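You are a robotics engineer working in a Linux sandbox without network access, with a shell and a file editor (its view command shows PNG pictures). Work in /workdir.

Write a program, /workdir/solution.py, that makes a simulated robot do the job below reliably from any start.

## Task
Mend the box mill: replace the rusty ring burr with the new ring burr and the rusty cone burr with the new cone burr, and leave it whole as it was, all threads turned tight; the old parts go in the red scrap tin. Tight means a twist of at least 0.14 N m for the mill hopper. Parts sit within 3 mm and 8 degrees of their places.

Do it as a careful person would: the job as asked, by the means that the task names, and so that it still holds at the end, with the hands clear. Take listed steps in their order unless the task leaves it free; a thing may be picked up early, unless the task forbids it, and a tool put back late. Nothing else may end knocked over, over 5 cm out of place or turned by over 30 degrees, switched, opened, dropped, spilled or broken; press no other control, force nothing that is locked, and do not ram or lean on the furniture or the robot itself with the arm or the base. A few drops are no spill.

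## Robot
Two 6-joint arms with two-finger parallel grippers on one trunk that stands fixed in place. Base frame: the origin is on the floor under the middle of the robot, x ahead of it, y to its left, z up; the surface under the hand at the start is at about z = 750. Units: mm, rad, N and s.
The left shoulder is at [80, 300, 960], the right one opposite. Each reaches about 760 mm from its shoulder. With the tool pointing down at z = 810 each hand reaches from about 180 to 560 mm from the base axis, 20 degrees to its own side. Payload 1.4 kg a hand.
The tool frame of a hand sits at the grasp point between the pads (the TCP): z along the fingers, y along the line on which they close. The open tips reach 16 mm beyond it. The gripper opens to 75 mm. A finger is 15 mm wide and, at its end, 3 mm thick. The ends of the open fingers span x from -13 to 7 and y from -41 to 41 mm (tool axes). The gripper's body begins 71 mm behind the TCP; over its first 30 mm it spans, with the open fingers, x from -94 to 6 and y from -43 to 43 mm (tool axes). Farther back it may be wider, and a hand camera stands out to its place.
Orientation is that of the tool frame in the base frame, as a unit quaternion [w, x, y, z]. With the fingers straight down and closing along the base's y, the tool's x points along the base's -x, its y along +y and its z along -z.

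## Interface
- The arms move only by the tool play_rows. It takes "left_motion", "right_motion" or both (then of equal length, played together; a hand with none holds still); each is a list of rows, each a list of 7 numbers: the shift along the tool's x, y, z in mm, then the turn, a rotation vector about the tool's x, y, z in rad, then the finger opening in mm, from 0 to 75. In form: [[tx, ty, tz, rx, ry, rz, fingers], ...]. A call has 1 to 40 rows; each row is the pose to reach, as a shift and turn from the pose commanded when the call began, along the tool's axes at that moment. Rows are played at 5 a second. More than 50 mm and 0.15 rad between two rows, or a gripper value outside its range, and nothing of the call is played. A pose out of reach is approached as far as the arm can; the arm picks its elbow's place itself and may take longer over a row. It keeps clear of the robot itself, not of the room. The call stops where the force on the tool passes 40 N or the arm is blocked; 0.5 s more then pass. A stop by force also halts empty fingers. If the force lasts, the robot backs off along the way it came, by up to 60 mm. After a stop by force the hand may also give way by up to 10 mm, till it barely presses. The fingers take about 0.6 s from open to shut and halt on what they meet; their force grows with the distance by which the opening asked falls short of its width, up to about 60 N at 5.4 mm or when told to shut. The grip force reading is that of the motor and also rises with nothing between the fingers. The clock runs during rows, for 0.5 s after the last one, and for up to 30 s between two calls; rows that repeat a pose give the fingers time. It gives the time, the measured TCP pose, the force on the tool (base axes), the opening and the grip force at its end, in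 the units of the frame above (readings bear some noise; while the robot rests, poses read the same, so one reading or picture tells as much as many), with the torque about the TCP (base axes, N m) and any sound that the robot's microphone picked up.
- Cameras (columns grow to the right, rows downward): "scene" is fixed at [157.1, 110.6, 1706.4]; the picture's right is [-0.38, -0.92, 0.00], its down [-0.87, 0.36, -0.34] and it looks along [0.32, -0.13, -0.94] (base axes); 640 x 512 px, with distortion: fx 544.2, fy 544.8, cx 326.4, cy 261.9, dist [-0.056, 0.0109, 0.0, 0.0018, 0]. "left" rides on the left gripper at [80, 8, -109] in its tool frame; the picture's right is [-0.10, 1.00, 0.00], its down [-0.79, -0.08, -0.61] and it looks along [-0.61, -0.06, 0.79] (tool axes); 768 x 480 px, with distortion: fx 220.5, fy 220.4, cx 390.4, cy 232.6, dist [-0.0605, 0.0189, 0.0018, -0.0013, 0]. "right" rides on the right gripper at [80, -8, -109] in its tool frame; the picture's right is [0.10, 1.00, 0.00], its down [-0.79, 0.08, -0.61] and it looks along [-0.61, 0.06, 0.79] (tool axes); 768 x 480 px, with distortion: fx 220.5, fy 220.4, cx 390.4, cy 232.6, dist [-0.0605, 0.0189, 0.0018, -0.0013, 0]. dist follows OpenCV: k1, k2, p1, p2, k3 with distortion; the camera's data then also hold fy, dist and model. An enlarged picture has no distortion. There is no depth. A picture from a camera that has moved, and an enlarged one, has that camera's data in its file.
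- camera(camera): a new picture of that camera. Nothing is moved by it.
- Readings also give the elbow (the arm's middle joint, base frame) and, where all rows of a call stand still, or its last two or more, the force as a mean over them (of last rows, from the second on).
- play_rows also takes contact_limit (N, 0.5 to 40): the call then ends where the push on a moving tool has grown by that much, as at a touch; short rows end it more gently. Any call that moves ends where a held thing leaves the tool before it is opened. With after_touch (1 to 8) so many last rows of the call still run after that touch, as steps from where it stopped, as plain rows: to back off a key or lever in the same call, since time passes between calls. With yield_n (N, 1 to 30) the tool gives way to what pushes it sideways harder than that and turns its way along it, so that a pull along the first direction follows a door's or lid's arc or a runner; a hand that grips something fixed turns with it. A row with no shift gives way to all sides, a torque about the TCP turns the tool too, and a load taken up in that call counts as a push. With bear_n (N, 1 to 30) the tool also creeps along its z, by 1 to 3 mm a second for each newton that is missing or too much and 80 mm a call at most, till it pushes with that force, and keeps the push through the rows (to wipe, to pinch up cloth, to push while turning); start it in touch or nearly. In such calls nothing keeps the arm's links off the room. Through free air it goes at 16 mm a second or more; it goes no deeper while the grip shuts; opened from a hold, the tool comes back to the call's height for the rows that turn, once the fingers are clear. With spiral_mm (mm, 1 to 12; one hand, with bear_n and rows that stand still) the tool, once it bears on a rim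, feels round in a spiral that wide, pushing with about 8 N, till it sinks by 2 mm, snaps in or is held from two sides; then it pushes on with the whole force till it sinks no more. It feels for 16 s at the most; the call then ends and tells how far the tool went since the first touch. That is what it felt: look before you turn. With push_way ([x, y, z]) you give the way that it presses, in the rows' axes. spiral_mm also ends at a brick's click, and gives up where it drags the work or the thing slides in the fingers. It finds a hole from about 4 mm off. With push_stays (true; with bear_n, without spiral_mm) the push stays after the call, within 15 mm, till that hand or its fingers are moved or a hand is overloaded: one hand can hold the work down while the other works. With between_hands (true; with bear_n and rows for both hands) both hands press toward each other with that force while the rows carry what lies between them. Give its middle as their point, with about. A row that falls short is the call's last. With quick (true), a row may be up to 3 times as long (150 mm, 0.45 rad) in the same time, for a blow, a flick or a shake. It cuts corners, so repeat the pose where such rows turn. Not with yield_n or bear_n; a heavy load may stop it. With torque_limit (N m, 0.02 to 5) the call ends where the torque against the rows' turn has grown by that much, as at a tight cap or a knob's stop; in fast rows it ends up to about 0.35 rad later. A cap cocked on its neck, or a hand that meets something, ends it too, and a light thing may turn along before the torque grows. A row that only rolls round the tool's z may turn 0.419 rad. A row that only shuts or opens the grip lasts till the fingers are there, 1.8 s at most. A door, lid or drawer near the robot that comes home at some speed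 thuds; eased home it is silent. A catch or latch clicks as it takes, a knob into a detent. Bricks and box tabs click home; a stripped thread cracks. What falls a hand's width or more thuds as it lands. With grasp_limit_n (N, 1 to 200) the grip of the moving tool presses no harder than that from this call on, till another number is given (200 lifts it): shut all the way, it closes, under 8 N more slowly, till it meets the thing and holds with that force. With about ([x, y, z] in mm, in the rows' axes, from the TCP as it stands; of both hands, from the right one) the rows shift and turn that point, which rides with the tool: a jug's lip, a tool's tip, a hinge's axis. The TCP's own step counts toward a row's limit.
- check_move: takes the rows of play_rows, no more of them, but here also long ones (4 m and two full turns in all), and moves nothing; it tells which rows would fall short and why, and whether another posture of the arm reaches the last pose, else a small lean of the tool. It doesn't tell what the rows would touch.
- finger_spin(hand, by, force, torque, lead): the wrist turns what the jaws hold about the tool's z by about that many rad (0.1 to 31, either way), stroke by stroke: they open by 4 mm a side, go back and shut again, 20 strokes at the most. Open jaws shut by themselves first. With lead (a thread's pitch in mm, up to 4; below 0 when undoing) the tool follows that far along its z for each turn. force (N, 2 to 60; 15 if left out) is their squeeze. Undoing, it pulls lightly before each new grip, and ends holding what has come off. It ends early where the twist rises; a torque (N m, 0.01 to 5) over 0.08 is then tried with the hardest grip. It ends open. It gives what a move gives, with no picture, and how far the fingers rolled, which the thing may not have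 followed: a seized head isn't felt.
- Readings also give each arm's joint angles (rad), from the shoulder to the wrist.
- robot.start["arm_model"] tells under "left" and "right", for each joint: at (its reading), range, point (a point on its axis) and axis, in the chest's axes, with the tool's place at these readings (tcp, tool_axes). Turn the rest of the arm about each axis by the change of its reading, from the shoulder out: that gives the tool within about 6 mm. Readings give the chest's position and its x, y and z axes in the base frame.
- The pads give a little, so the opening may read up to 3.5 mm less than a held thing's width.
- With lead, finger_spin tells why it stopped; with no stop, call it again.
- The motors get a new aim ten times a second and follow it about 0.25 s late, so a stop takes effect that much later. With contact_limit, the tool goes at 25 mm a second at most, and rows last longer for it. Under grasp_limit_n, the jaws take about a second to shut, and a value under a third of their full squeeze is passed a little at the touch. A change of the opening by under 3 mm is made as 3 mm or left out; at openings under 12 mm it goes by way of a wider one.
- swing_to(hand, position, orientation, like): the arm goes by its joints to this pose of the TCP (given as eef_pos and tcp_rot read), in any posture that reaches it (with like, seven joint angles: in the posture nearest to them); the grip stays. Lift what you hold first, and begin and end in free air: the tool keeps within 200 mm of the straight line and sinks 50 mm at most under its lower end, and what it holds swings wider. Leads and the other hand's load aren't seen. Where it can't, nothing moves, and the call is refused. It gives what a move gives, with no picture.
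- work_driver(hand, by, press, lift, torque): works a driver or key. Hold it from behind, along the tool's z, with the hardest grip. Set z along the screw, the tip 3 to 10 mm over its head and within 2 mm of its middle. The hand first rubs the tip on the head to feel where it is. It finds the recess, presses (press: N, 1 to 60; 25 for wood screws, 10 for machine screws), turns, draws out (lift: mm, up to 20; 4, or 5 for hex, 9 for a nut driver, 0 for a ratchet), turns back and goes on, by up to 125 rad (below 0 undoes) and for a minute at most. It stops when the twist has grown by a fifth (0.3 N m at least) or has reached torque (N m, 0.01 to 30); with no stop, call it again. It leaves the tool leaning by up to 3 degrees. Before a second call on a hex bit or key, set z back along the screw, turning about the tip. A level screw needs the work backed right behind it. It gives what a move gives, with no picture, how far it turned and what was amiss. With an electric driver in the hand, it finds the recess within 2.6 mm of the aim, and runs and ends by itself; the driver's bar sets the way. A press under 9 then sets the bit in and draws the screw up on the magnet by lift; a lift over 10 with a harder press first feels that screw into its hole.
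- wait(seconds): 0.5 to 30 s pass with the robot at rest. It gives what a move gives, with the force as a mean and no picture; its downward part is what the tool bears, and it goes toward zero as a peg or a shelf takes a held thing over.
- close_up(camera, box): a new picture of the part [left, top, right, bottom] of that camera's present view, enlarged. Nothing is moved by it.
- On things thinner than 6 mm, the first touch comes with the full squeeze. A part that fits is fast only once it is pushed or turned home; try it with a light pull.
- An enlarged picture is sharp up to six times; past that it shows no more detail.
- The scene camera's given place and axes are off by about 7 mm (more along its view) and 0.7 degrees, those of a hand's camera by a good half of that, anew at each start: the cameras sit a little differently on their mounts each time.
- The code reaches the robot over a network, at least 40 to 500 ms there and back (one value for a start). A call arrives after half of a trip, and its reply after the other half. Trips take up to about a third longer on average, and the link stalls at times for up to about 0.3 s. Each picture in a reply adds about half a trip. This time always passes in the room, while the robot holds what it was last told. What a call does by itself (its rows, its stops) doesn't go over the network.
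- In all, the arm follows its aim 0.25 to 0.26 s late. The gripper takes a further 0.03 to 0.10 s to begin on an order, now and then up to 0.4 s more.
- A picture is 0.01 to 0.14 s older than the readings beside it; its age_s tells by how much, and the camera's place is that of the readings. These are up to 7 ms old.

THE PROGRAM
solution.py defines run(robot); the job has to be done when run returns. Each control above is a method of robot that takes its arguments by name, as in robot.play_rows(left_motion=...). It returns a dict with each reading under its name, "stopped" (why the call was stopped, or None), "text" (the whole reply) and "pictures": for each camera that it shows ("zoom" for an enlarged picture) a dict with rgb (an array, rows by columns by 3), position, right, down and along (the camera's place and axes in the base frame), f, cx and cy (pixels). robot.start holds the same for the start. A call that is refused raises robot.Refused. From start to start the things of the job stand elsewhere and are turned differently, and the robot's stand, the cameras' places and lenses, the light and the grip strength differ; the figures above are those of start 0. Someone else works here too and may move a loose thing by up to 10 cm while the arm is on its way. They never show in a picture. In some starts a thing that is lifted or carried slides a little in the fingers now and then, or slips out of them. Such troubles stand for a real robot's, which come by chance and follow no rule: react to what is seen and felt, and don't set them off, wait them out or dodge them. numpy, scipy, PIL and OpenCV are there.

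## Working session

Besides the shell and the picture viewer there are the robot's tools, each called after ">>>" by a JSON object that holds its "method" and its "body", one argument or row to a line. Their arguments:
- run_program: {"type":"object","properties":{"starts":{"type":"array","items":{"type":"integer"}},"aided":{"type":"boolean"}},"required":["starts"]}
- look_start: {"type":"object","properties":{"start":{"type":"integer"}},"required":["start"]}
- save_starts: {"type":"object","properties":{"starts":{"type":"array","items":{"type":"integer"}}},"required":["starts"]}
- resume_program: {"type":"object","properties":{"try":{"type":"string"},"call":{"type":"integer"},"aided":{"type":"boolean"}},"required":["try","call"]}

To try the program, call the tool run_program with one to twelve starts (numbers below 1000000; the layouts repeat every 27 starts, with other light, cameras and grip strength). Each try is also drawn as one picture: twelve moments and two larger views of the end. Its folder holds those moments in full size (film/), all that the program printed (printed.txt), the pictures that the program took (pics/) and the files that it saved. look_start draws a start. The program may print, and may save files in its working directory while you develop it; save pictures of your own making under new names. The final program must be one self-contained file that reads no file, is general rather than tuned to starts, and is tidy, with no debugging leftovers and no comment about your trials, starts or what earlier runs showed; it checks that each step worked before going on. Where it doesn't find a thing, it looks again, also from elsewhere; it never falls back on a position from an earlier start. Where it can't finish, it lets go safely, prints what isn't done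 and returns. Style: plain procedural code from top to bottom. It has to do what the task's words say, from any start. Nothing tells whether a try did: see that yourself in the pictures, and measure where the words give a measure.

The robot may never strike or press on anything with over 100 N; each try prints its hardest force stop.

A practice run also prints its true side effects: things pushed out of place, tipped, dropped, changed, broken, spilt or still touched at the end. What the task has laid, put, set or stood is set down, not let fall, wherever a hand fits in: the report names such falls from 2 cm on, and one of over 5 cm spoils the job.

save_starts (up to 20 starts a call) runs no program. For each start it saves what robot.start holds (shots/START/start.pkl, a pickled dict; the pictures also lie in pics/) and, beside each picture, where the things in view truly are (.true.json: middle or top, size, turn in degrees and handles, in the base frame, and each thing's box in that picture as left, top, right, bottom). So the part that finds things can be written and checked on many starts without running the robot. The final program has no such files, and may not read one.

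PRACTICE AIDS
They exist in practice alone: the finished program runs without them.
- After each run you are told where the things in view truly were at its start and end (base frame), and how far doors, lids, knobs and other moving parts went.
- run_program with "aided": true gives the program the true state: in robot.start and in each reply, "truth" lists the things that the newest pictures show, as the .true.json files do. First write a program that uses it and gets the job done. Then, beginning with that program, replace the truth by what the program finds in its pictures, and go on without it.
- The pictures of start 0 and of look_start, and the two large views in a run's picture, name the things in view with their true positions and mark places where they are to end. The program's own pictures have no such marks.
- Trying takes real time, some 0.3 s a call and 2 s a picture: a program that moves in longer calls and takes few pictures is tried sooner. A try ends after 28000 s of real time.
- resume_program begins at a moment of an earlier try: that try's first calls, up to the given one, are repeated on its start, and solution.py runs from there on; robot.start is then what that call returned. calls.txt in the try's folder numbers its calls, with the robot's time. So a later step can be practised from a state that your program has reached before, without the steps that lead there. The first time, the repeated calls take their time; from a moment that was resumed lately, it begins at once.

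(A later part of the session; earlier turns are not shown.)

View /workdir/v.png

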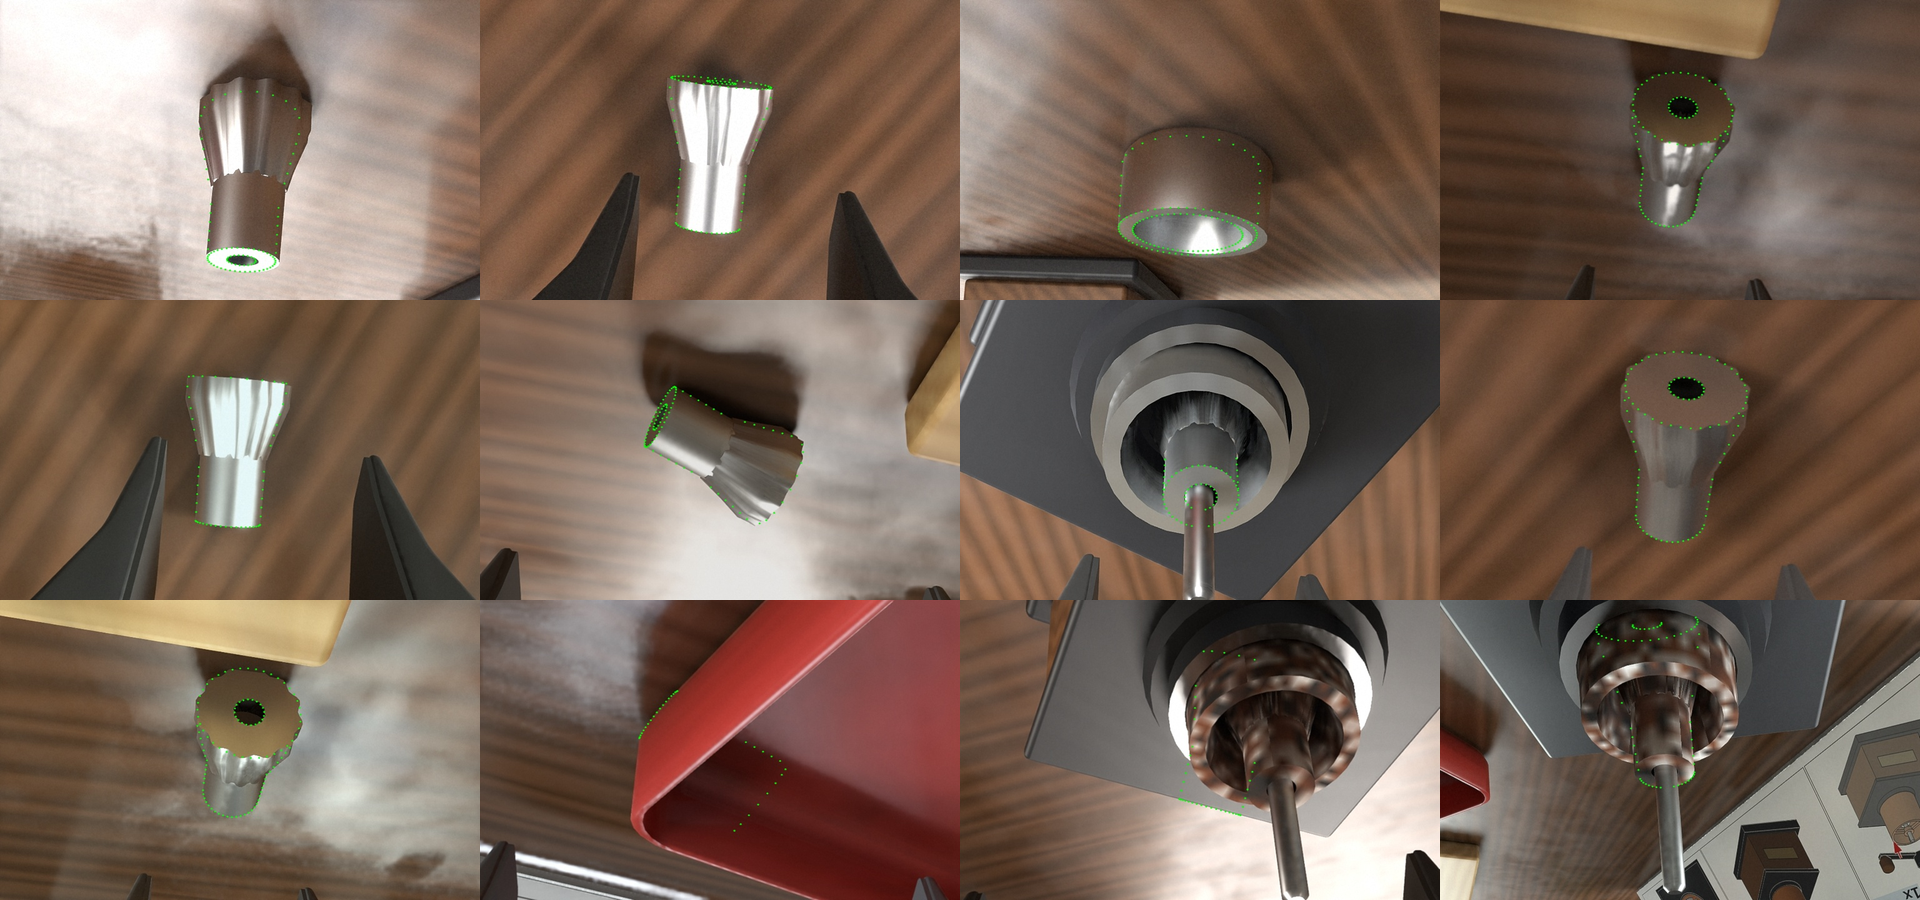

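```bash
cd /workdir; wc -l src/*.py; cat src/a_head.py src/b_arm.py
```

```text
  136 src/a_head.py
  146 src/b_arm.py
  181 src/c_edges.py
  165 src/d_fit.py
   66 src/e_state.py
  136 src/f_room.py
  288 src/g_see.py
  167 src/h_plan.py
  260 src/i_work.py
  132 src/j_run.py
 1677 total
"""Mend the box mill: take it apart, change both burrs and build it up again.

Things are found by drawing models of their edges onto the hand cameras' pictures.
Units are mm, rad and N.  A pose is a pair (rotation matrix, position).
"""
import cv2
import numpy as np
from scipy.spatial.transform import Rotation

X, Y, Z = np.eye(3)
DEG = np.pi / 180
IDENTITY = (np.eye(3), np.zeros(3))
TABLE = 750.0
SIDE = {'left': 1, 'right': -1}
S = {}  # the robot, its newest readings and all that has been measured


class Trouble(Exception):
    """A step did not work out."""


# ---------------------------------------------------------------- geometry

def unit(v):
    return v / (np.linalg.norm(v, axis=-1, keepdims=True) + 1e-12)


def norm(v):
    return float(np.linalg.norm(v))


def rot(v):
    return cv2.Rodrigues(np.asarray(v, float))[0]


def rotvec(R):
    return Rotation.from_matrix(R).as_rotvec()


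def wrap(angle, period=2 * np.pi):
    return (angle + period / 2) % period - period / 2


def heading(v):
    return float(np.arctan2(v[1], v[0]))


def level(angle):
    return np.array([np.cos(angle), np.sin(angle), 0.0])


def between(a, b):
    """The shortest rotation that takes direction a to direction b."""
    axis = np.cross(a, b)
    return rot(unit(axis) * np.arctan2(norm(axis), a @ b))


def lean(pose):
    return float(np.arccos(np.clip(pose[0][2, 2], -1, 1)))


def chain(a, b):
    return a[0] @ b[0], a[0] @ b[1] + a[1]


def inverse(a):
    return a[0].T, -a[0].T @ a[1]


def apply(a, points):
    return np.asarray(points, float) @ a[0].T + a[1]


def shifted(a, v):
    return a[0], a[1] + v


def turned(a, R, pivot):
    return R @ a[0], pivot + R @ (a[1] - pivot)


def gap(a, b):
    """Shift and rotation vector that lead from pose a to pose b."""
    return np.r_[b[1] - a[1], rotvec(b[0] @ a[0].T)]


def nudged(a, step):
    return rot(step[3:]) @ a[0], a[1] + step[:3]


def line(a, b, mm=25.0, rad=0.1):
    step = gap(a, b)
    n = int(max(1, np.ceil(norm(step[:3]) / mm), np.ceil(norm(step[3:]) / rad)))
    return [nudged(a, step * i / n) for i in range(1, n + 1)]


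# ---------------------------------------------------------------- convex solids

def block(xs, ys, zs):
    return np.array([[xs[i], ys[j], z] for z in zs for i, j in ((0, 0), (1, 0), (1, 1), (0, 1))], float)


def drum(r0, z0, r1, z1, x=0.0):
    return np.array([1.02 * r * level(k * 30 * DEG) + [x, 0, z] for r, z in ((r0, z0), (r1, z1)) for k in range(12)])


def faces(lumps):
    """Fourteen planes for each lump; a lump's corners go round its bottom, then round its top."""
    solids = []
    for corners in lumps:
        low, high = np.split(corners, 2)
        normals = unit(np.cross(np.roll(low, -1, axis=0) - low, high - low))
        normals *= np.sign(((low - corners.mean(0)) * normals).sum(1))[:, None]
        planes = np.vstack([np.c_[normals, -(normals * low).sum(1)], [*-Z, low[0, 2]], [*Z, -high[0, 2]]])
        solids.append(np.resize(planes, (14, 4)))
    return np.array(solids)


def placed(solids, pose, margin=0.0):
    normals = solids[..., :3] @ pose[0].T
    return np.dstack([normals, solids[..., 3] - normals @ pose[1] - margin])


def distances(solids, points):
    """How far each point is from each solid, at least; below zero it is inside."""
    return (solids[..., :3] @ points.T + solids[..., 3:]).max(1)


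def hidden(points, eye, solids):
    """Which points the solids hide from the eye."""
    start = solids[..., :3] @ points.T + solids[..., 3:]
    rate = (solids[..., :3] @ eye + solids[..., 3])[..., None] - start + 1e-9
    t = -start / rate
    return (np.where(rate < 0, t, 0).max(1) < np.where(rate > 0, t, 1).min(1).clip(max=1)).any(0)


# ---------------------------------------------------------------- the arms

DOWN = np.diag([-1.0, 1.0, -1.0])
WRIST = np.array([44.0, 0.0, 166.3])
SHOULDER = {hand: np.array([60.0, 300 * side, 960]) for hand, side in SIDE.items()}
LIMITS = np.array([[-2.58, -1.53, 0.45, -1.535, 0.04, -2.058], [2.58, 2.05, 3.05, 1.535, 3.10, 2.058]])


def linkage(hand, q):
    """The places of shoulder, elbow, forearm's end and wrist, and the axes there."""
    R = rot(-SIDE[hand] * q[0] * Z)
    points = [SHOULDER[hand] + 20 * R[:, 0]]
    for angle, link in ((q[1], (0, 0, 264)), (q[2] - np.pi / 2, (245, 0, 60)), (q[3] - np.pi / 2, (0, 0, -74))):
        R = R @ rot(angle * Y)
        points.append(points[-1] + R @ link)
    return points, R


def forward(hand, q):
    points, R = linkage(hand, q)
    R = R @ rot(SIDE[hand] * (q[4] - np.pi / 2) * X) @ rot(SIDE[hand] * q[5] * Z) @ DOWN
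    return R, points[-1] + R @ WRIST


def joints_for(hand, pose):
    """The joint readings at which the tool truly has this pose, or these poses; NaN out of reach."""
    x, y, z = np.moveaxis(pose[1] - pose[0] @ WRIST - SHOULDER[hand], -1, 0)
    M, swing = np.moveaxis(pose[0] @ DOWN, (-2, -1), (0, 1)), np.arctan2(y, x)
    aside = [np.cos(swing) * M[1, k] - np.sin(swing) * M[0, k] for k in range(3)]
    pitch = np.arctan2(np.cos(swing) * M[0, 2] + np.sin(swing) * M[1, 2], M[2, 2])
    out, up, fore = np.hypot(x, y) - 20 + 74 * np.sin(pitch), z + 74 * np.cos(pitch), np.hypot(245, 60)
    c = (out ** 2 + up ** 2 - 264 ** 2 - fore ** 2) / (2 * 264 * fore)
    bend = np.arccos(np.where(abs(c) < 1, c, np.nan))
    shoulder = np.arctan2(out, up) - np.arctan2(fore * np.sin(bend), 264 + fore * c)
    elbow, side = bend + np.arctan2(60, 245), SIDE[hand]
    q = [-side * swing, shoulder, elbow, pitch - shoulder - elbow + np.pi,
         np.pi / 2 - side * np.arcsin(np.clip(aside[2], -1, 1)), side * np.arctan2(aside[0], aside[1])]
    return np.stack(q, axis=-1) - S['offsets'][hand]


def slack(q):
    """How far the tightest joint is from its end."""
    return np.nan_to_num(np.minimum(q - LIMITS[0], LIMITS[1] - q).min(-1), nan=-1)


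def strain(hand, pose):
    """How awkwardly the arm stands in this pose, or these poses; infinite if it can't get there."""
    q = joints_for(hand, pose)
    tilt = np.arccos(np.clip(-pose[0][..., 2, 2], -1, 1))
    cost = (0.1 / np.maximum(slack(q), 0.06)) ** 2 + 0.15 * q[..., 5] ** 2 + (tilt - 0.15) ** 2
    return np.where(slack(q) > 0.06, cost, np.inf)


def bearing(hand, point):
    return heading(point - SHOULDER[hand])


def span(hand, points):
    return np.linalg.norm((points - SHOULDER[hand])[..., :2], axis=-1)


def pointing(yaw, tilt):
    """Fingers down, the camera behind them as seen along yaw, then tilted forward by tilt."""
    return rot(yaw * Z) @ rot(-tilt * Y) @ DOWN


def reading(hand, name):
    return np.array(S['now'][hand + '_' + name], float)


def joints(hand):
    return np.delete(reading(hand, 'joint angles'), 2)


def opening(hand):
    return float(reading(hand, 'grip_width'))


def tool(hand):
    """Where the tool truly is, as far as its joints' offsets are known."""
    q = joints(hand)
    return shifted(forward(hand, q + S['offsets'][hand]), reading(hand, 'eef_pos') - forward(hand, q)[1])


def act(control, **arguments):
    try:
        reply = getattr(S['robot'], control)(**arguments)
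    except S['robot'].Refused as refusal:
        raise Trouble('the robot refused a move (%s)' % refusal)
    if 'left_eef_pos' in reply:
        S['now'] = reply
    S['heard'] += str(reply.get('heard') or '')
    return reply


def play(hand, moves, **options):
    """Play these shifts and turns, and keep track of what the hand holds."""
    reply = act('play_rows', **{hand + '_motion': [[*map(float, move), S['fingers'][hand]] for move in moves]}, **options)
    if hand in S['held']:
        name, grip = S['held'][hand]
        S['poses'][name] = chain(tool(hand), grip)
        if opening(hand) < model(name)['width'] - 4:
            del S['held'][hand]
            S['unsure'].add(name)
            raise Trouble('the %s slipped from the fingers' % name)
    if reply['stopped'] and not options:
        raise Trouble('the %s arm was stopped (%s)' % (hand, reply['stopped']))
    return reply


def follow(hand, poses, **options):
    """Lead the tool through these poses; gives the reply of the last call."""
    for first in range(0, len(poses), 22):
        path = [joints_for(hand, pose) for pose in [tool(hand)] + poses[first:first + 22]]
        if np.isnan(path).any():
            raise Trouble('a pose is out of reach')
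        here = inverse(forward(hand, path[0]))
        reply = play(hand, [gap(IDENTITY, chain(here, forward(hand, q))) for q in path[1:]], **options)
        if reply['stopped']:
            break
    return reply


def glide(hand, pose, mm=25.0):
    follow(hand, line(tool(hand), pose, mm))


def settle(hand, pose, within=0.7):
    """The joints stick a little: ask again for most of what is missing."""
    for _ in range(3):
        miss = gap(tool(hand), pose)
        if norm(miss[:3] * [1, 1, 0.4]) < within and norm(miss[3:]) < DEG:
            break
        glide(hand, nudged(tool(hand), 0.8 * miss))


def set_fingers(hand, width, **options):
    S['fingers'][hand] = float(width)
    play(hand, np.zeros((2, 6)), **options)


def press(hand, force, rows, **options):
    """Bear straight down with this force."""
    return play(hand, np.zeros((rows, 6)), bear_n=force, push_way=(-tool(hand)[0][2]).tolist(), **options)
```

```bash
cd /workdir; cat src/c_edges.py src/d_fit.py src/e_state.py
```

```text
# ---------------------------------------------------------------- edge models

def segment(a, b, n):
    """Points along a straight edge, each with its tangent."""
    a, b = np.array(a, float), np.array(b, float)
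    return np.c_[a + np.outer((np.arange(n) + 0.5) / n, b - a), np.tile(unit(b - a), (n, 1))]


def circle(r, z, n, x=0.0):
    a = 2 * np.pi * (np.arange(n) + 0.5) / n
    return np.c_[x + r * np.cos(a), r * np.sin(a), np.full(n, z), -np.sin(a), np.cos(a), np.zeros(n)]


def flanks(r0, z0, r1, z1, n, eye, x=0.0):
    """The two outlines of an upright cylinder or cone."""
    foot = x * X
    ratio = (r0 + (r1 - r0) * (eye[2] - z0) / (z1 - z0)) / (norm((eye - foot)[:2]) + 1e-9)
    if abs(ratio) > 0.97:
        return np.zeros((0, 6))
    ways = [level(heading(eye - foot) + s * np.arccos(ratio)) for s in (1, -1)]
    return np.vstack([segment(foot + r0 * u + z0 * Z, foot + r1 * u + z1 * Z, n) for u in ways])


def fillet(r, z, radius, n, eye, x=0.0):
    """The outline of a cylinder's rounded top edge."""
    edge = circle(r - radius, z - radius, n, x)
    across = unit(np.cross(edge[:, 3:], eye - edge[:, :3]))
    across *= np.sign((across[:, :2] * (edge[:, :2] - [x, 0])).sum(1))[:, None]
    edge[:, :3] += radius * across
    return edge[across[:, 2] > 0]


def slab(length, width, low, high, radius, corner, eye):
    """The outline of a flat box with rounded edges."""
    edges = []
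    for k in range(4):
        u, v = level(k * np.pi / 2), level((k + 1) * np.pi / 2)
        out, along = (width / 2, length / 2) if k % 2 else (length / 2, width / 2)
        near = eye @ u > out
        core = (out - radius) * u + (low + radius if near else high - radius) * Z
        edge = segment(core - (along - corner) * v, core + (along - corner) * v, 24)
        across = unit(np.cross(v, core - eye))
        edge[:, :3] += radius * across * np.sign(across @ (u - Z if near else u + Z))
        edges.append(edge)
    return np.vstack(edges)


def facing(edge, eye):
    """That side of a circle round the z axis which faces the eye."""
    return edge[((eye[:2] - edge[:, :2]) * edge[:, :2]).sum(1) > 0]


def through(edge, eye, r, z):
    """The points that the eye sees through a round hole at height z."""
    crossing = edge[:, :3] + (eye - edge[:, :3]) * ((z - edge[:, 2]) / (eye[2] - edge[:, 2]))[:, None]
    return edge[np.hypot(crossing[:, 0], crossing[:, 1]) < r - 0.5]


def in_sight(edges, eye, solids):
    edges = np.vstack(edges)
    return edges[~hidden(edges[:, :3], eye, solids)]


# ---------------------------------------------------------------- the things' shapes

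def ring_edges(eye):
    top, mouth, foot, throat = circle(20.75, 20, 60), circle(16.55, 20, 60), circle(20.75, 1.2, 30), circle(13.6, 0, 30)
    sides = flanks(20.75, 3, 20.75, 18, 5, eye)
    if eye[2] > 22:
        return np.vstack([top, mouth, facing(foot, eye), through(throat, eye, 16.55, 20), sides])
    if eye[2] < -2:
        return np.vstack([facing(top, eye), circle(19.6, 0, 60), circle(14.2, 0, 60), sides])
    return np.vstack([facing(top, eye), facing(foot, eye), sides])


def cone_edges(eye):
    top, foot = circle(7.85, 34, 40), circle(11.6, 0, 20)
    sides = [flanks(7.85, 20, 7.85, 33, 6, eye), flanks(12, 1, 8.7, 16, 6, eye)]
    if eye[2] > 36:
        return np.vstack([top, circle(3.33, 34, 20), facing(foot, eye), *sides])
    if eye[2] < -2:
        return np.vstack([facing(top, eye), circle(11.6, 0, 40), circle(3.33, 0, 20), *sides])
    return np.vstack([facing(top, eye), facing(foot, eye), *sides])


def hopper_edges(eye):
    top, foot, sides = circle(29, 50, 60), circle(29, 0, 40), flanks(29, 3, 29, 47, 12, eye)
    if eye[2] > 52:
        return np.vstack([top, circle(25.8, 50, 60), circle(7.9, 50, 30), circle(3.6, 50, 16), facing(foot, eye), sides])
    if eye[2] < -2:  # the hub counts even where the wall hides it, or an upright hopper would fit as well
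        return np.vstack([facing(top, eye), circle(29, 0, 60), circle(25.8, 0, 60), circle(7.9, 42, 22), sides])
    return np.vstack([facing(top, eye), facing(foot, eye), sides])


CRANK_CORE = faces([drum(8.8, 1, 8.8, 17), block((0, 74), (-4.3, 4.3), (0.8, 3)), drum(9.3, 8, 9.3, 26, 67)])
MILL_CORE = faces([block((-49.3, 49.3), (-49.3, 49.3), (76.5, 78.2)), block((-46, 46), (-46, 46), (8, 74)),
                   drum(2.5, 86, 2.5, 149), drum(27.9, 85, 27.9, 134.7)])


def crank_edges(eye):
    foot = circle(9.9, 0, 24)
    edges = [fillet(9.9, 19.6, 2.4, 40, eye), flanks(9.9, 4, 9.9, 17, 10, eye), foot if eye[2] < 0 else facing(foot, eye),
             fillet(10.85, 29.9, 5.1, 30, eye, 67), flanks(10.85, 13, 10.85, 24, 8, eye, 67)]
    for y in (4.85, -4.85):
        z = 0.4 if (eye[1] / y > 1) == (eye[2] > 2) else 3.4
        edges.append(segment([13, y, z], [57, y, z], 24))
    return in_sight(edges, eye, CRANK_CORE)


def mill_edges(eye):
    """The box; with the hopper while that is screwed down, else with the seat and spindle unless a lost part may hide them."""
    edges = [slab(102.1, 102.1, 75.05, 79.65, 1.5, 4, eye), slab(108, 108, 2.95, 13.05, 1.5, 7, eye)]
    if S['thread'] == 0:
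        edges += [circle(29, 135, 60), circle(25.76, 135, 60), flanks(29, 88, 29, 132, 12, eye)]
        return in_sight(edges, eye, MILL_CORE)
    if S['unsure'] <= set(BIG):
        edges += [circle(25.3, 93.3, 60), circle(21.05, 93.3, 60), flanks(2.97, 105, 2.97, 149, 14, eye), circle(1.8, 151.4, 8)]
    parts = [placed(model(name)['solids'], in_mill(S['poses'][name]), -0.7) for name in riders('mill')]
    return in_sight(edges, eye, np.vstack([MILL_CORE[:3], *parts]))


def tin_edges(eye):
    return slab(150, 120, 0, 28, 2.5, 16, eye)


def board_edges(eye):
    return slab(140, 90, 0, 16, 2.5, 5, eye)


def finger_edges(width):
    pieces = (((3.5, 0, 15.9), (-6.4, 0, 15.9), 12), ((-8.7, 0, 14), (-37.4, 0, -28), 24),
              ((6.6, 2.25, 14), (6.45, 5.9, -6), 20), ((6.4, 7.1, -12), (6.8, 18.4, -40), 20))
    return np.vstack([segment([x0, s * (width / 2 + y0), z0], [x1, s * (width / 2 + y1), z1], n)
                      for s in (1, -1) for (x0, y0, z0), (x1, y1, z1), n in pieces])


def hand_solids(width):
    """The gripper's body and the fingers in the tool frame, a little oversize."""
    lumps = [block((-95, 8), (-75, 75), (-160, -68))]
    for s in (1, -1):
        slices = [block((back, 7.8), (s * (width / 2 - 0.6), s * (width / 2 + out)), [z])
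                  for z, back, out in ((-71, -68, 33), (-9, -26, 7.8), (17, -8.5, 3))]
        lumps += [np.vstack(slices[:2]), np.vstack(slices[1:])]
    return faces(lumps)


def thing(edges, lumps, middle, **figures):
    return dict(edges=edges, solids=faces(lumps), corners=np.vstack(lumps), middle=np.array(middle, float), **figures)


# size: half the width of a close-up; sure: the least share of its edges that a picture must bear out.
# Big things: top is the half length, half width and height of what they carry parts on; period their symmetry.
# Parts: home and mouth are the heights in the mill where the foot ends and where it has to find its way in;
# width and gape the jaws' opening with and round the part; holds the points of its axis that may be gripped
# (height, and depth beyond the TCP); tilts the ways in which it comes to rest.
MODELS = {
    'mill': thing(mill_edges, [block((-55, 55), (-55, 55), (0, 80)), drum(25.3, 80, 25.3, 93.3), drum(3, 93, 3, 151.4)],
                  (0, 0, 70), size=85, sure=0.58, top=(51, 51, 80), period=90),
    'tin': thing(tin_edges, [block((-75, 75), (-60, 60), (0, 4))]
                 + [block((s * 69, s * 75), (-60, 60), (0, 28)) for s in (1, -1)]
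                 + [block((-75, 75), (s * 54, s * 60), (0, 28)) for s in (1, -1)],
                 (0, 0, 14), size=90, sure=0.68, top=(69, 54, 4), period=180),
    'board': thing(board_edges, [block((-70, 70), (-45, 45), (0, 16))],
                   (0, 0, 8), size=85, sure=0.6, top=(70, 45, 16), period=180),
    'ring': thing(ring_edges, [drum(20.75, 0, 20.75, 20)], (0, 0, 10), size=26, sure=0.45,
                  home=85, mouth=93.3, width=40.2, gape=62, holds=((17.5, 10), (13, 10)), tilts=(0, 90, 180)),
    'cone': thing(cone_edges, [drum(11.6, 0, 8.5, 18), drum(7.85, 18, 7.85, 34)], (0, 0, 17), size=22, sure=0.38,
                  home=85, mouth=151.4, width=13.6, gape=36, holds=((30, 10), (27, 14.5)), tilts=(0, 96.3, 180)),
    'hopper': thing(hopper_edges, [drum(29, 0, 29, 50)], (0, 0, 25), size=42, sure=0.5,
                    home=89, mouth=111, width=55.8, gape=75, holds=((29, 10),), tilts=(0, 90, 180)),
    'crank': thing(crank_edges, [drum(9.9, 0, 9.9, 20), block((20, 75), (-5, 5), (0, 4)), drum(11, 4, 11, 30, 67)],
                   (30, 0, 10), size=50, sure=0.55,
                   home=141, mouth=151.4, width=18.3, gape=40, holds=((11.5, 10), (15.5, 10)), tilts=(0, 90))}
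BIG = ('mill', 'tin', 'board')
THREAD, PITCH = 4 * np.pi, 2.0  # the hopper's thread: its length as an angle, and its rise in one turn


def model(name):
    return MODELS[name.split()[-1]]


# ---------------------------------------------------------------- fitting models to pictures

def contrast(rgb):
    """Brightness and warmth, evened out for the light; colour counts most, since glints have none."""
    img = cv2.GaussianBlur(rgb.astype(np.float32), (0, 0), 0.8)
    light = cv2.GaussianBlur(img.mean(2), (0, 0), 6)[..., None]
    return np.dstack([0.6 * img.mean(2), 1.5 * (img[..., 0] - img[..., 2])]) * (110 / (light + 30))


def as_picture(data):
    """A picture with its camera's pose (columns right, down, along) and a copy for finding edges."""
    axes = np.array([data['right'], data['down'], data['along']], float).T
    pic = {key: data[key] for key in ('rgb', 'f', 'cx', 'cy')}
    pic.update(pose=(Rotation.from_matrix(axes).as_matrix(), np.array(data['position'], float)),
               fy=data.get('fy', data['f']), dist=data.get('dist'), img=contrast(data['rgb']))
    return pic


def project(pic, points):
    c = apply(inverse(pic['pose']), np.atleast_2d(points))
    x, y = (c[:, :2] / c[:, 2:].clip(min=1)).T
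    if pic['dist'] is not None:
        k1, k2, p1, p2, k3 = pic['dist']
        r2 = (x * x + y * y).clip(max=6)
        g = 1 + k1 * r2 + k2 * r2 ** 2 + k3 * r2 ** 3
        x, y = x * g + 2 * p1 * x * y + p2 * (r2 + 2 * x * x), y * g + p1 * (r2 + 2 * y * y) + 2 * p2 * x * y
    return np.c_[pic['cx'] + pic['f'] * x, pic['cy'] + pic['fy'] * y]


def px_per_mm(pic, point):
    return pic['f'] / max(30.0, (point - pic['pose'][1]) @ pic['pose'][0][:, 2])


def seen(pic, points):
    """Which points lie within the picture and aren't hidden."""
    uv = project(pic, points)
    ok = ((uv > 4) & (uv < np.array(pic['rgb'].shape[1::-1]) - 5)).all(1)
    return ok & ~hidden(points, pic['pose'][1], pic['blockers'])


def outline(pic, shape, pose):
    """The model's visible edge points, their pixels and the normals there."""
    edges = shape(apply(inverse(pose), pic['pose'][1]))
    edges = edges[seen(pic, apply(pose, edges[:, :3]))]
    points = apply(pose, edges[:, :3])
    uv = project(pic, points)
    along = unit(project(pic, points + 0.1 * edges[:, 3:] @ pose[0].T) - uv)
    return points, uv, np.c_[-along[:, 1], along[:, 0]]


def in_view(pic, shape, pose):
    """The share of a model's edges that this picture is able to show."""
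    return seen(pic, apply(pose, shape(apply(inverse(pose), pic['pose'][1]))[:, :3])).mean()


def sample(img, uv):
    uv = uv.astype(np.float32)
    return cv2.remap(img, uv[..., 0], uv[..., 1], cv2.INTER_LINEAR, borderMode=cv2.BORDER_REPLICATE)


def nearest_edges(pic, uv, normals, width, window):
    """For each point, the way along its normal to the likeliest edge, and how clear that edge is."""
    reach = int(max(2.5 * width, window)) + 3
    steps = np.arange(-reach, reach + 1.0)
    rays = uv[:, None] + normals[:, None] * steps[:, None]
    along = np.c_[-normals[:, 1], normals[:, 0]][:, None]
    profile = sum(sample(pic['img'], rays + k * along) for k in (-4, -2, 0, 2, 4)) / 5
    slope = np.linalg.norm(profile[:, 2:] - profile[:, :-2], axis=2) / 2
    left, mid, right = slope[:, :-2], slope[:, 1:-1], slope[:, 2:]
    peaks = ((mid > left) & (mid >= right)) * mid
    k = (peaks * np.exp(-0.5 * (steps[2:-2] / width) ** 2)).argmax(1)
    i = np.arange(len(k))
    a, b, c = left[i, k], mid[i, k], right[i, k]
    way = steps[2:-2][k] + (0.5 * (a - c) / np.minimum(a - 2 * b + c, -1e-6)).clip(-0.5, 0.5)
    return way, np.sqrt(peaks[i, k] / (mid.max(1) + 1e-3)) * b ** 2 / (b ** 2 + 9)


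def stiffness(shift, turn, axes=np.eye(3)):
    """Inverse covariance of a pose with these spreads: mm along the base's axes, degrees about the given ones."""
    out = np.zeros((6, 6))
    out[:3, :3] = np.eye(3) / np.square(shift)
    out[3:, 3:] = axes / np.square(np.array(turn) * DEG) @ axes.T
    return out


def fit(pics, shape, guess, spreads, widths):
    """Draw the model onto the pictures' edges, looking ever less widely for them.
    Gives the share of the model's visible edges that the pictures bear out, and the pose."""
    pose, prior = guess, stiffness(*spreads, guess[0])
    for width in widths:
        found = []
        for pic in pics:
            points, uv, normals = outline(pic, shape, pose)
            if len(points) < 5:
                continue
            scale = px_per_mm(pic, points.mean(0))
            spread = max(1.3, width * scale)
            push = np.array([((project(pic, points + 0.01 * e) - uv) * normals).sum(1) for e in (X, Y, Z)]).T * 100
            way, weight = nearest_edges(pic, uv, normals, spread, 2.5 * scale)
            found.append((np.c_[push, np.cross(points - pose[1], push)] / spread, way / spread, weight))
        if not found:
            return 0.0, guess
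        rows, ways, weights = map(np.concatenate, zip(*found))
        step, pull = np.zeros(6), prior @ gap(pose, guess)
        for _ in range(5):
            miss = 2.5 * (ways - rows @ step)
            trusted = rows.T * weights / (1 + miss ** 2)
            step = np.linalg.solve(trusted @ rows + prior, trusted @ ways + pull)
        pose = nudged(pose, step)
    return float((weights / (1 + (miss / 2) ** 4)).sum() / max(len(miss), 30)), pose


def edge_maps(img, scale, border):
    """For twelve directions, how much each pixel of the shrunken picture looks like such an edge."""
    small = cv2.resize(img, None, fx=scale, fy=scale, interpolation=cv2.INTER_AREA)
    gx, gy = cv2.Sobel(small, -1, 1, 0) / 8, cv2.Sobel(small, -1, 0, 1) / 8
    full = np.sqrt((gx ** 2 + gy ** 2).sum(2))
    maps = []
    for k in range(12):
        part = np.linalg.norm(gx * np.cos(k * 15 * DEG) + gy * np.sin(k * 15 * DEG), axis=2)
        score = (part / (full + 1e-3)) ** 6 * full / (full + 6)
        maps.append(np.pad(cv2.GaussianBlur(score.astype(np.float32), (0, 0), 0.7), border))
    return maps


def seek(pics, shape, poses, reach, grain, plane=np.eye(3)):
    """Slide each pose by up to reach along the plane's first two axes; gives (score, pose), the best first."""
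    middle = np.mean([pose[1] for pose in poses], axis=0)
    steps = np.linspace(-reach, reach, 2 * int(reach / grain) + 3)
    shifts = np.dstack(np.meshgrid(steps, steps)).reshape(-1, 2) @ plane[:, :2].T
    votes, counts = np.zeros((len(poses), len(shifts))), np.zeros(len(poses))
    for pic in pics:
        scale = min(1.0, 1 / (grain * px_per_mm(pic, middle)))
        r = int(1.5 * reach * px_per_mm(pic, middle) * scale) + 2
        maps = edge_maps(pic['img'], scale, r + 1)
        for i, pose in enumerate(poses):
            points, uv, normals = outline(pic, shape, pose)
            if len(points) < 5:
                continue
            total = np.zeros((2 * r + 1, 2 * r + 1), np.float32)
            kinds = np.rint(np.arctan2(normals[:, 1], normals[:, 0]) / (15 * DEG)).astype(int) % 12
            for (u, v), k in zip(np.rint((uv + 0.5) * scale + 0.5).astype(int), kinds):
                total += maps[k][v:v + 2 * r + 1, u:u + 2 * r + 1]
            moved = (project(pic, points.mean(0) + shifts) - project(pic, points.mean(0))) * scale
            votes[i] += sample(total, moved[None] + r)[0] * (abs(moved).max(1) <= r)
            counts[i] += len(points)
    scores = votes.max(1) / counts.clip(min=max(30, 0.5 * counts.max()))
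    return [(scores[i], shifted(poses[i], shifts[votes[i].argmax()])) for i in np.argsort(-scores)]


def best(results):
    return max(results, key=lambda result: result[0])


def preferring(results):
    """The first of these (score, pose), unless another is clearly better."""
    return best(results) if best(results)[0] > results[0][0] + 0.05 else results[0]


def match(pic, shape, guesses, reach, grain, spreads, plane=np.eye(3)):
    """The best fit among the guesses, each slid by up to reach: score and pose."""
    widths = grain * np.array([2, 2, 1.4, 1, 0.7, 0.4, 0.3, 0.3])
    return best(fit([pic], shape, pose, spreads, widths) for _, pose in seek([pic], shape, guesses, reach, grain, plane)[:3])


# ---------------------------------------------------------------- where things are

def middle(name, pose=None):
    return apply(pose or S['poses'][name], model(name)['middle'])


def holder(name):
    return next((hand for hand, (held, _) in S['held'].items() if held == name), None)


def outside(name, point):
    """How far the point is beyond the top of a big thing, seen from above."""
    return (abs(apply(inverse(S['poses'][name]), point)[:2]) - model(name)['top'][:2]).max()


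def riders(name):
    """The parts that lie on or in this thing."""
    if name not in BIG or name not in S['poses']:
        return []
    return [part for part, pose in S['poses'].items()
            if part not in BIG and not holder(part) and outside(name, pose[1]) < 0]


def in_mill(pose):
    return chain(inverse(S['poses']['mill']), pose)


def on_spindle(pose):
    foot = in_mill(pose)[1]
    return norm(foot[:2]) < 30 and 80 < foot[2] < 155


def note(name, pose):
    """Take down where a thing has been seen; what lies on it or in it has gone along."""
    if name in BIG and name in S['poses']:
        old = S['poses'][name]
        turn = heading(pose[0][:, 0]) - heading(old[0][:, 0])
        pose = pose[0] @ rot((wrap(turn, model(name)['period'] * DEG) - turn) * Z), pose[1]
        for part in riders(name):
            S['poses'][part] = chain(pose, chain(inverse(old), S['poses'][part]))
    S['poses'][name] = pose
    S['unsure'].discard(name)


def solids_about(skip=(), margin=0.0):
    """The solids of all things at rest whose places are known."""
    return [placed(model(name)['solids'], pose, margin) for name, pose in S['poses'].items()
            if name not in skip and not holder(name) and (name in BIG or name not in S['unsure'])]


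def levelled(pose):
    return rot(heading(pose[0][:, 0]) * Z), pose[1] * [1, 1, 0] + TABLE * Z


def resting(name, R, point):
    """The part turned by R, with its middle over the point and its lowest corner at that height."""
    return R, point - R @ model(name)['middle'] * [1, 1, 0] - (model(name)['corners'] @ R[2]).min() * Z


def either_way_up(name, pose):
    """The pose; and its opposite, for the parts that look much the same upside down but don't fit that way."""
    if name in ('new ring', 'hopper') and not on_spindle(pose):
        return [pose, turned(pose, rot(np.pi * pose[0][:, 0]), middle(name, pose))]
    return [pose]
```

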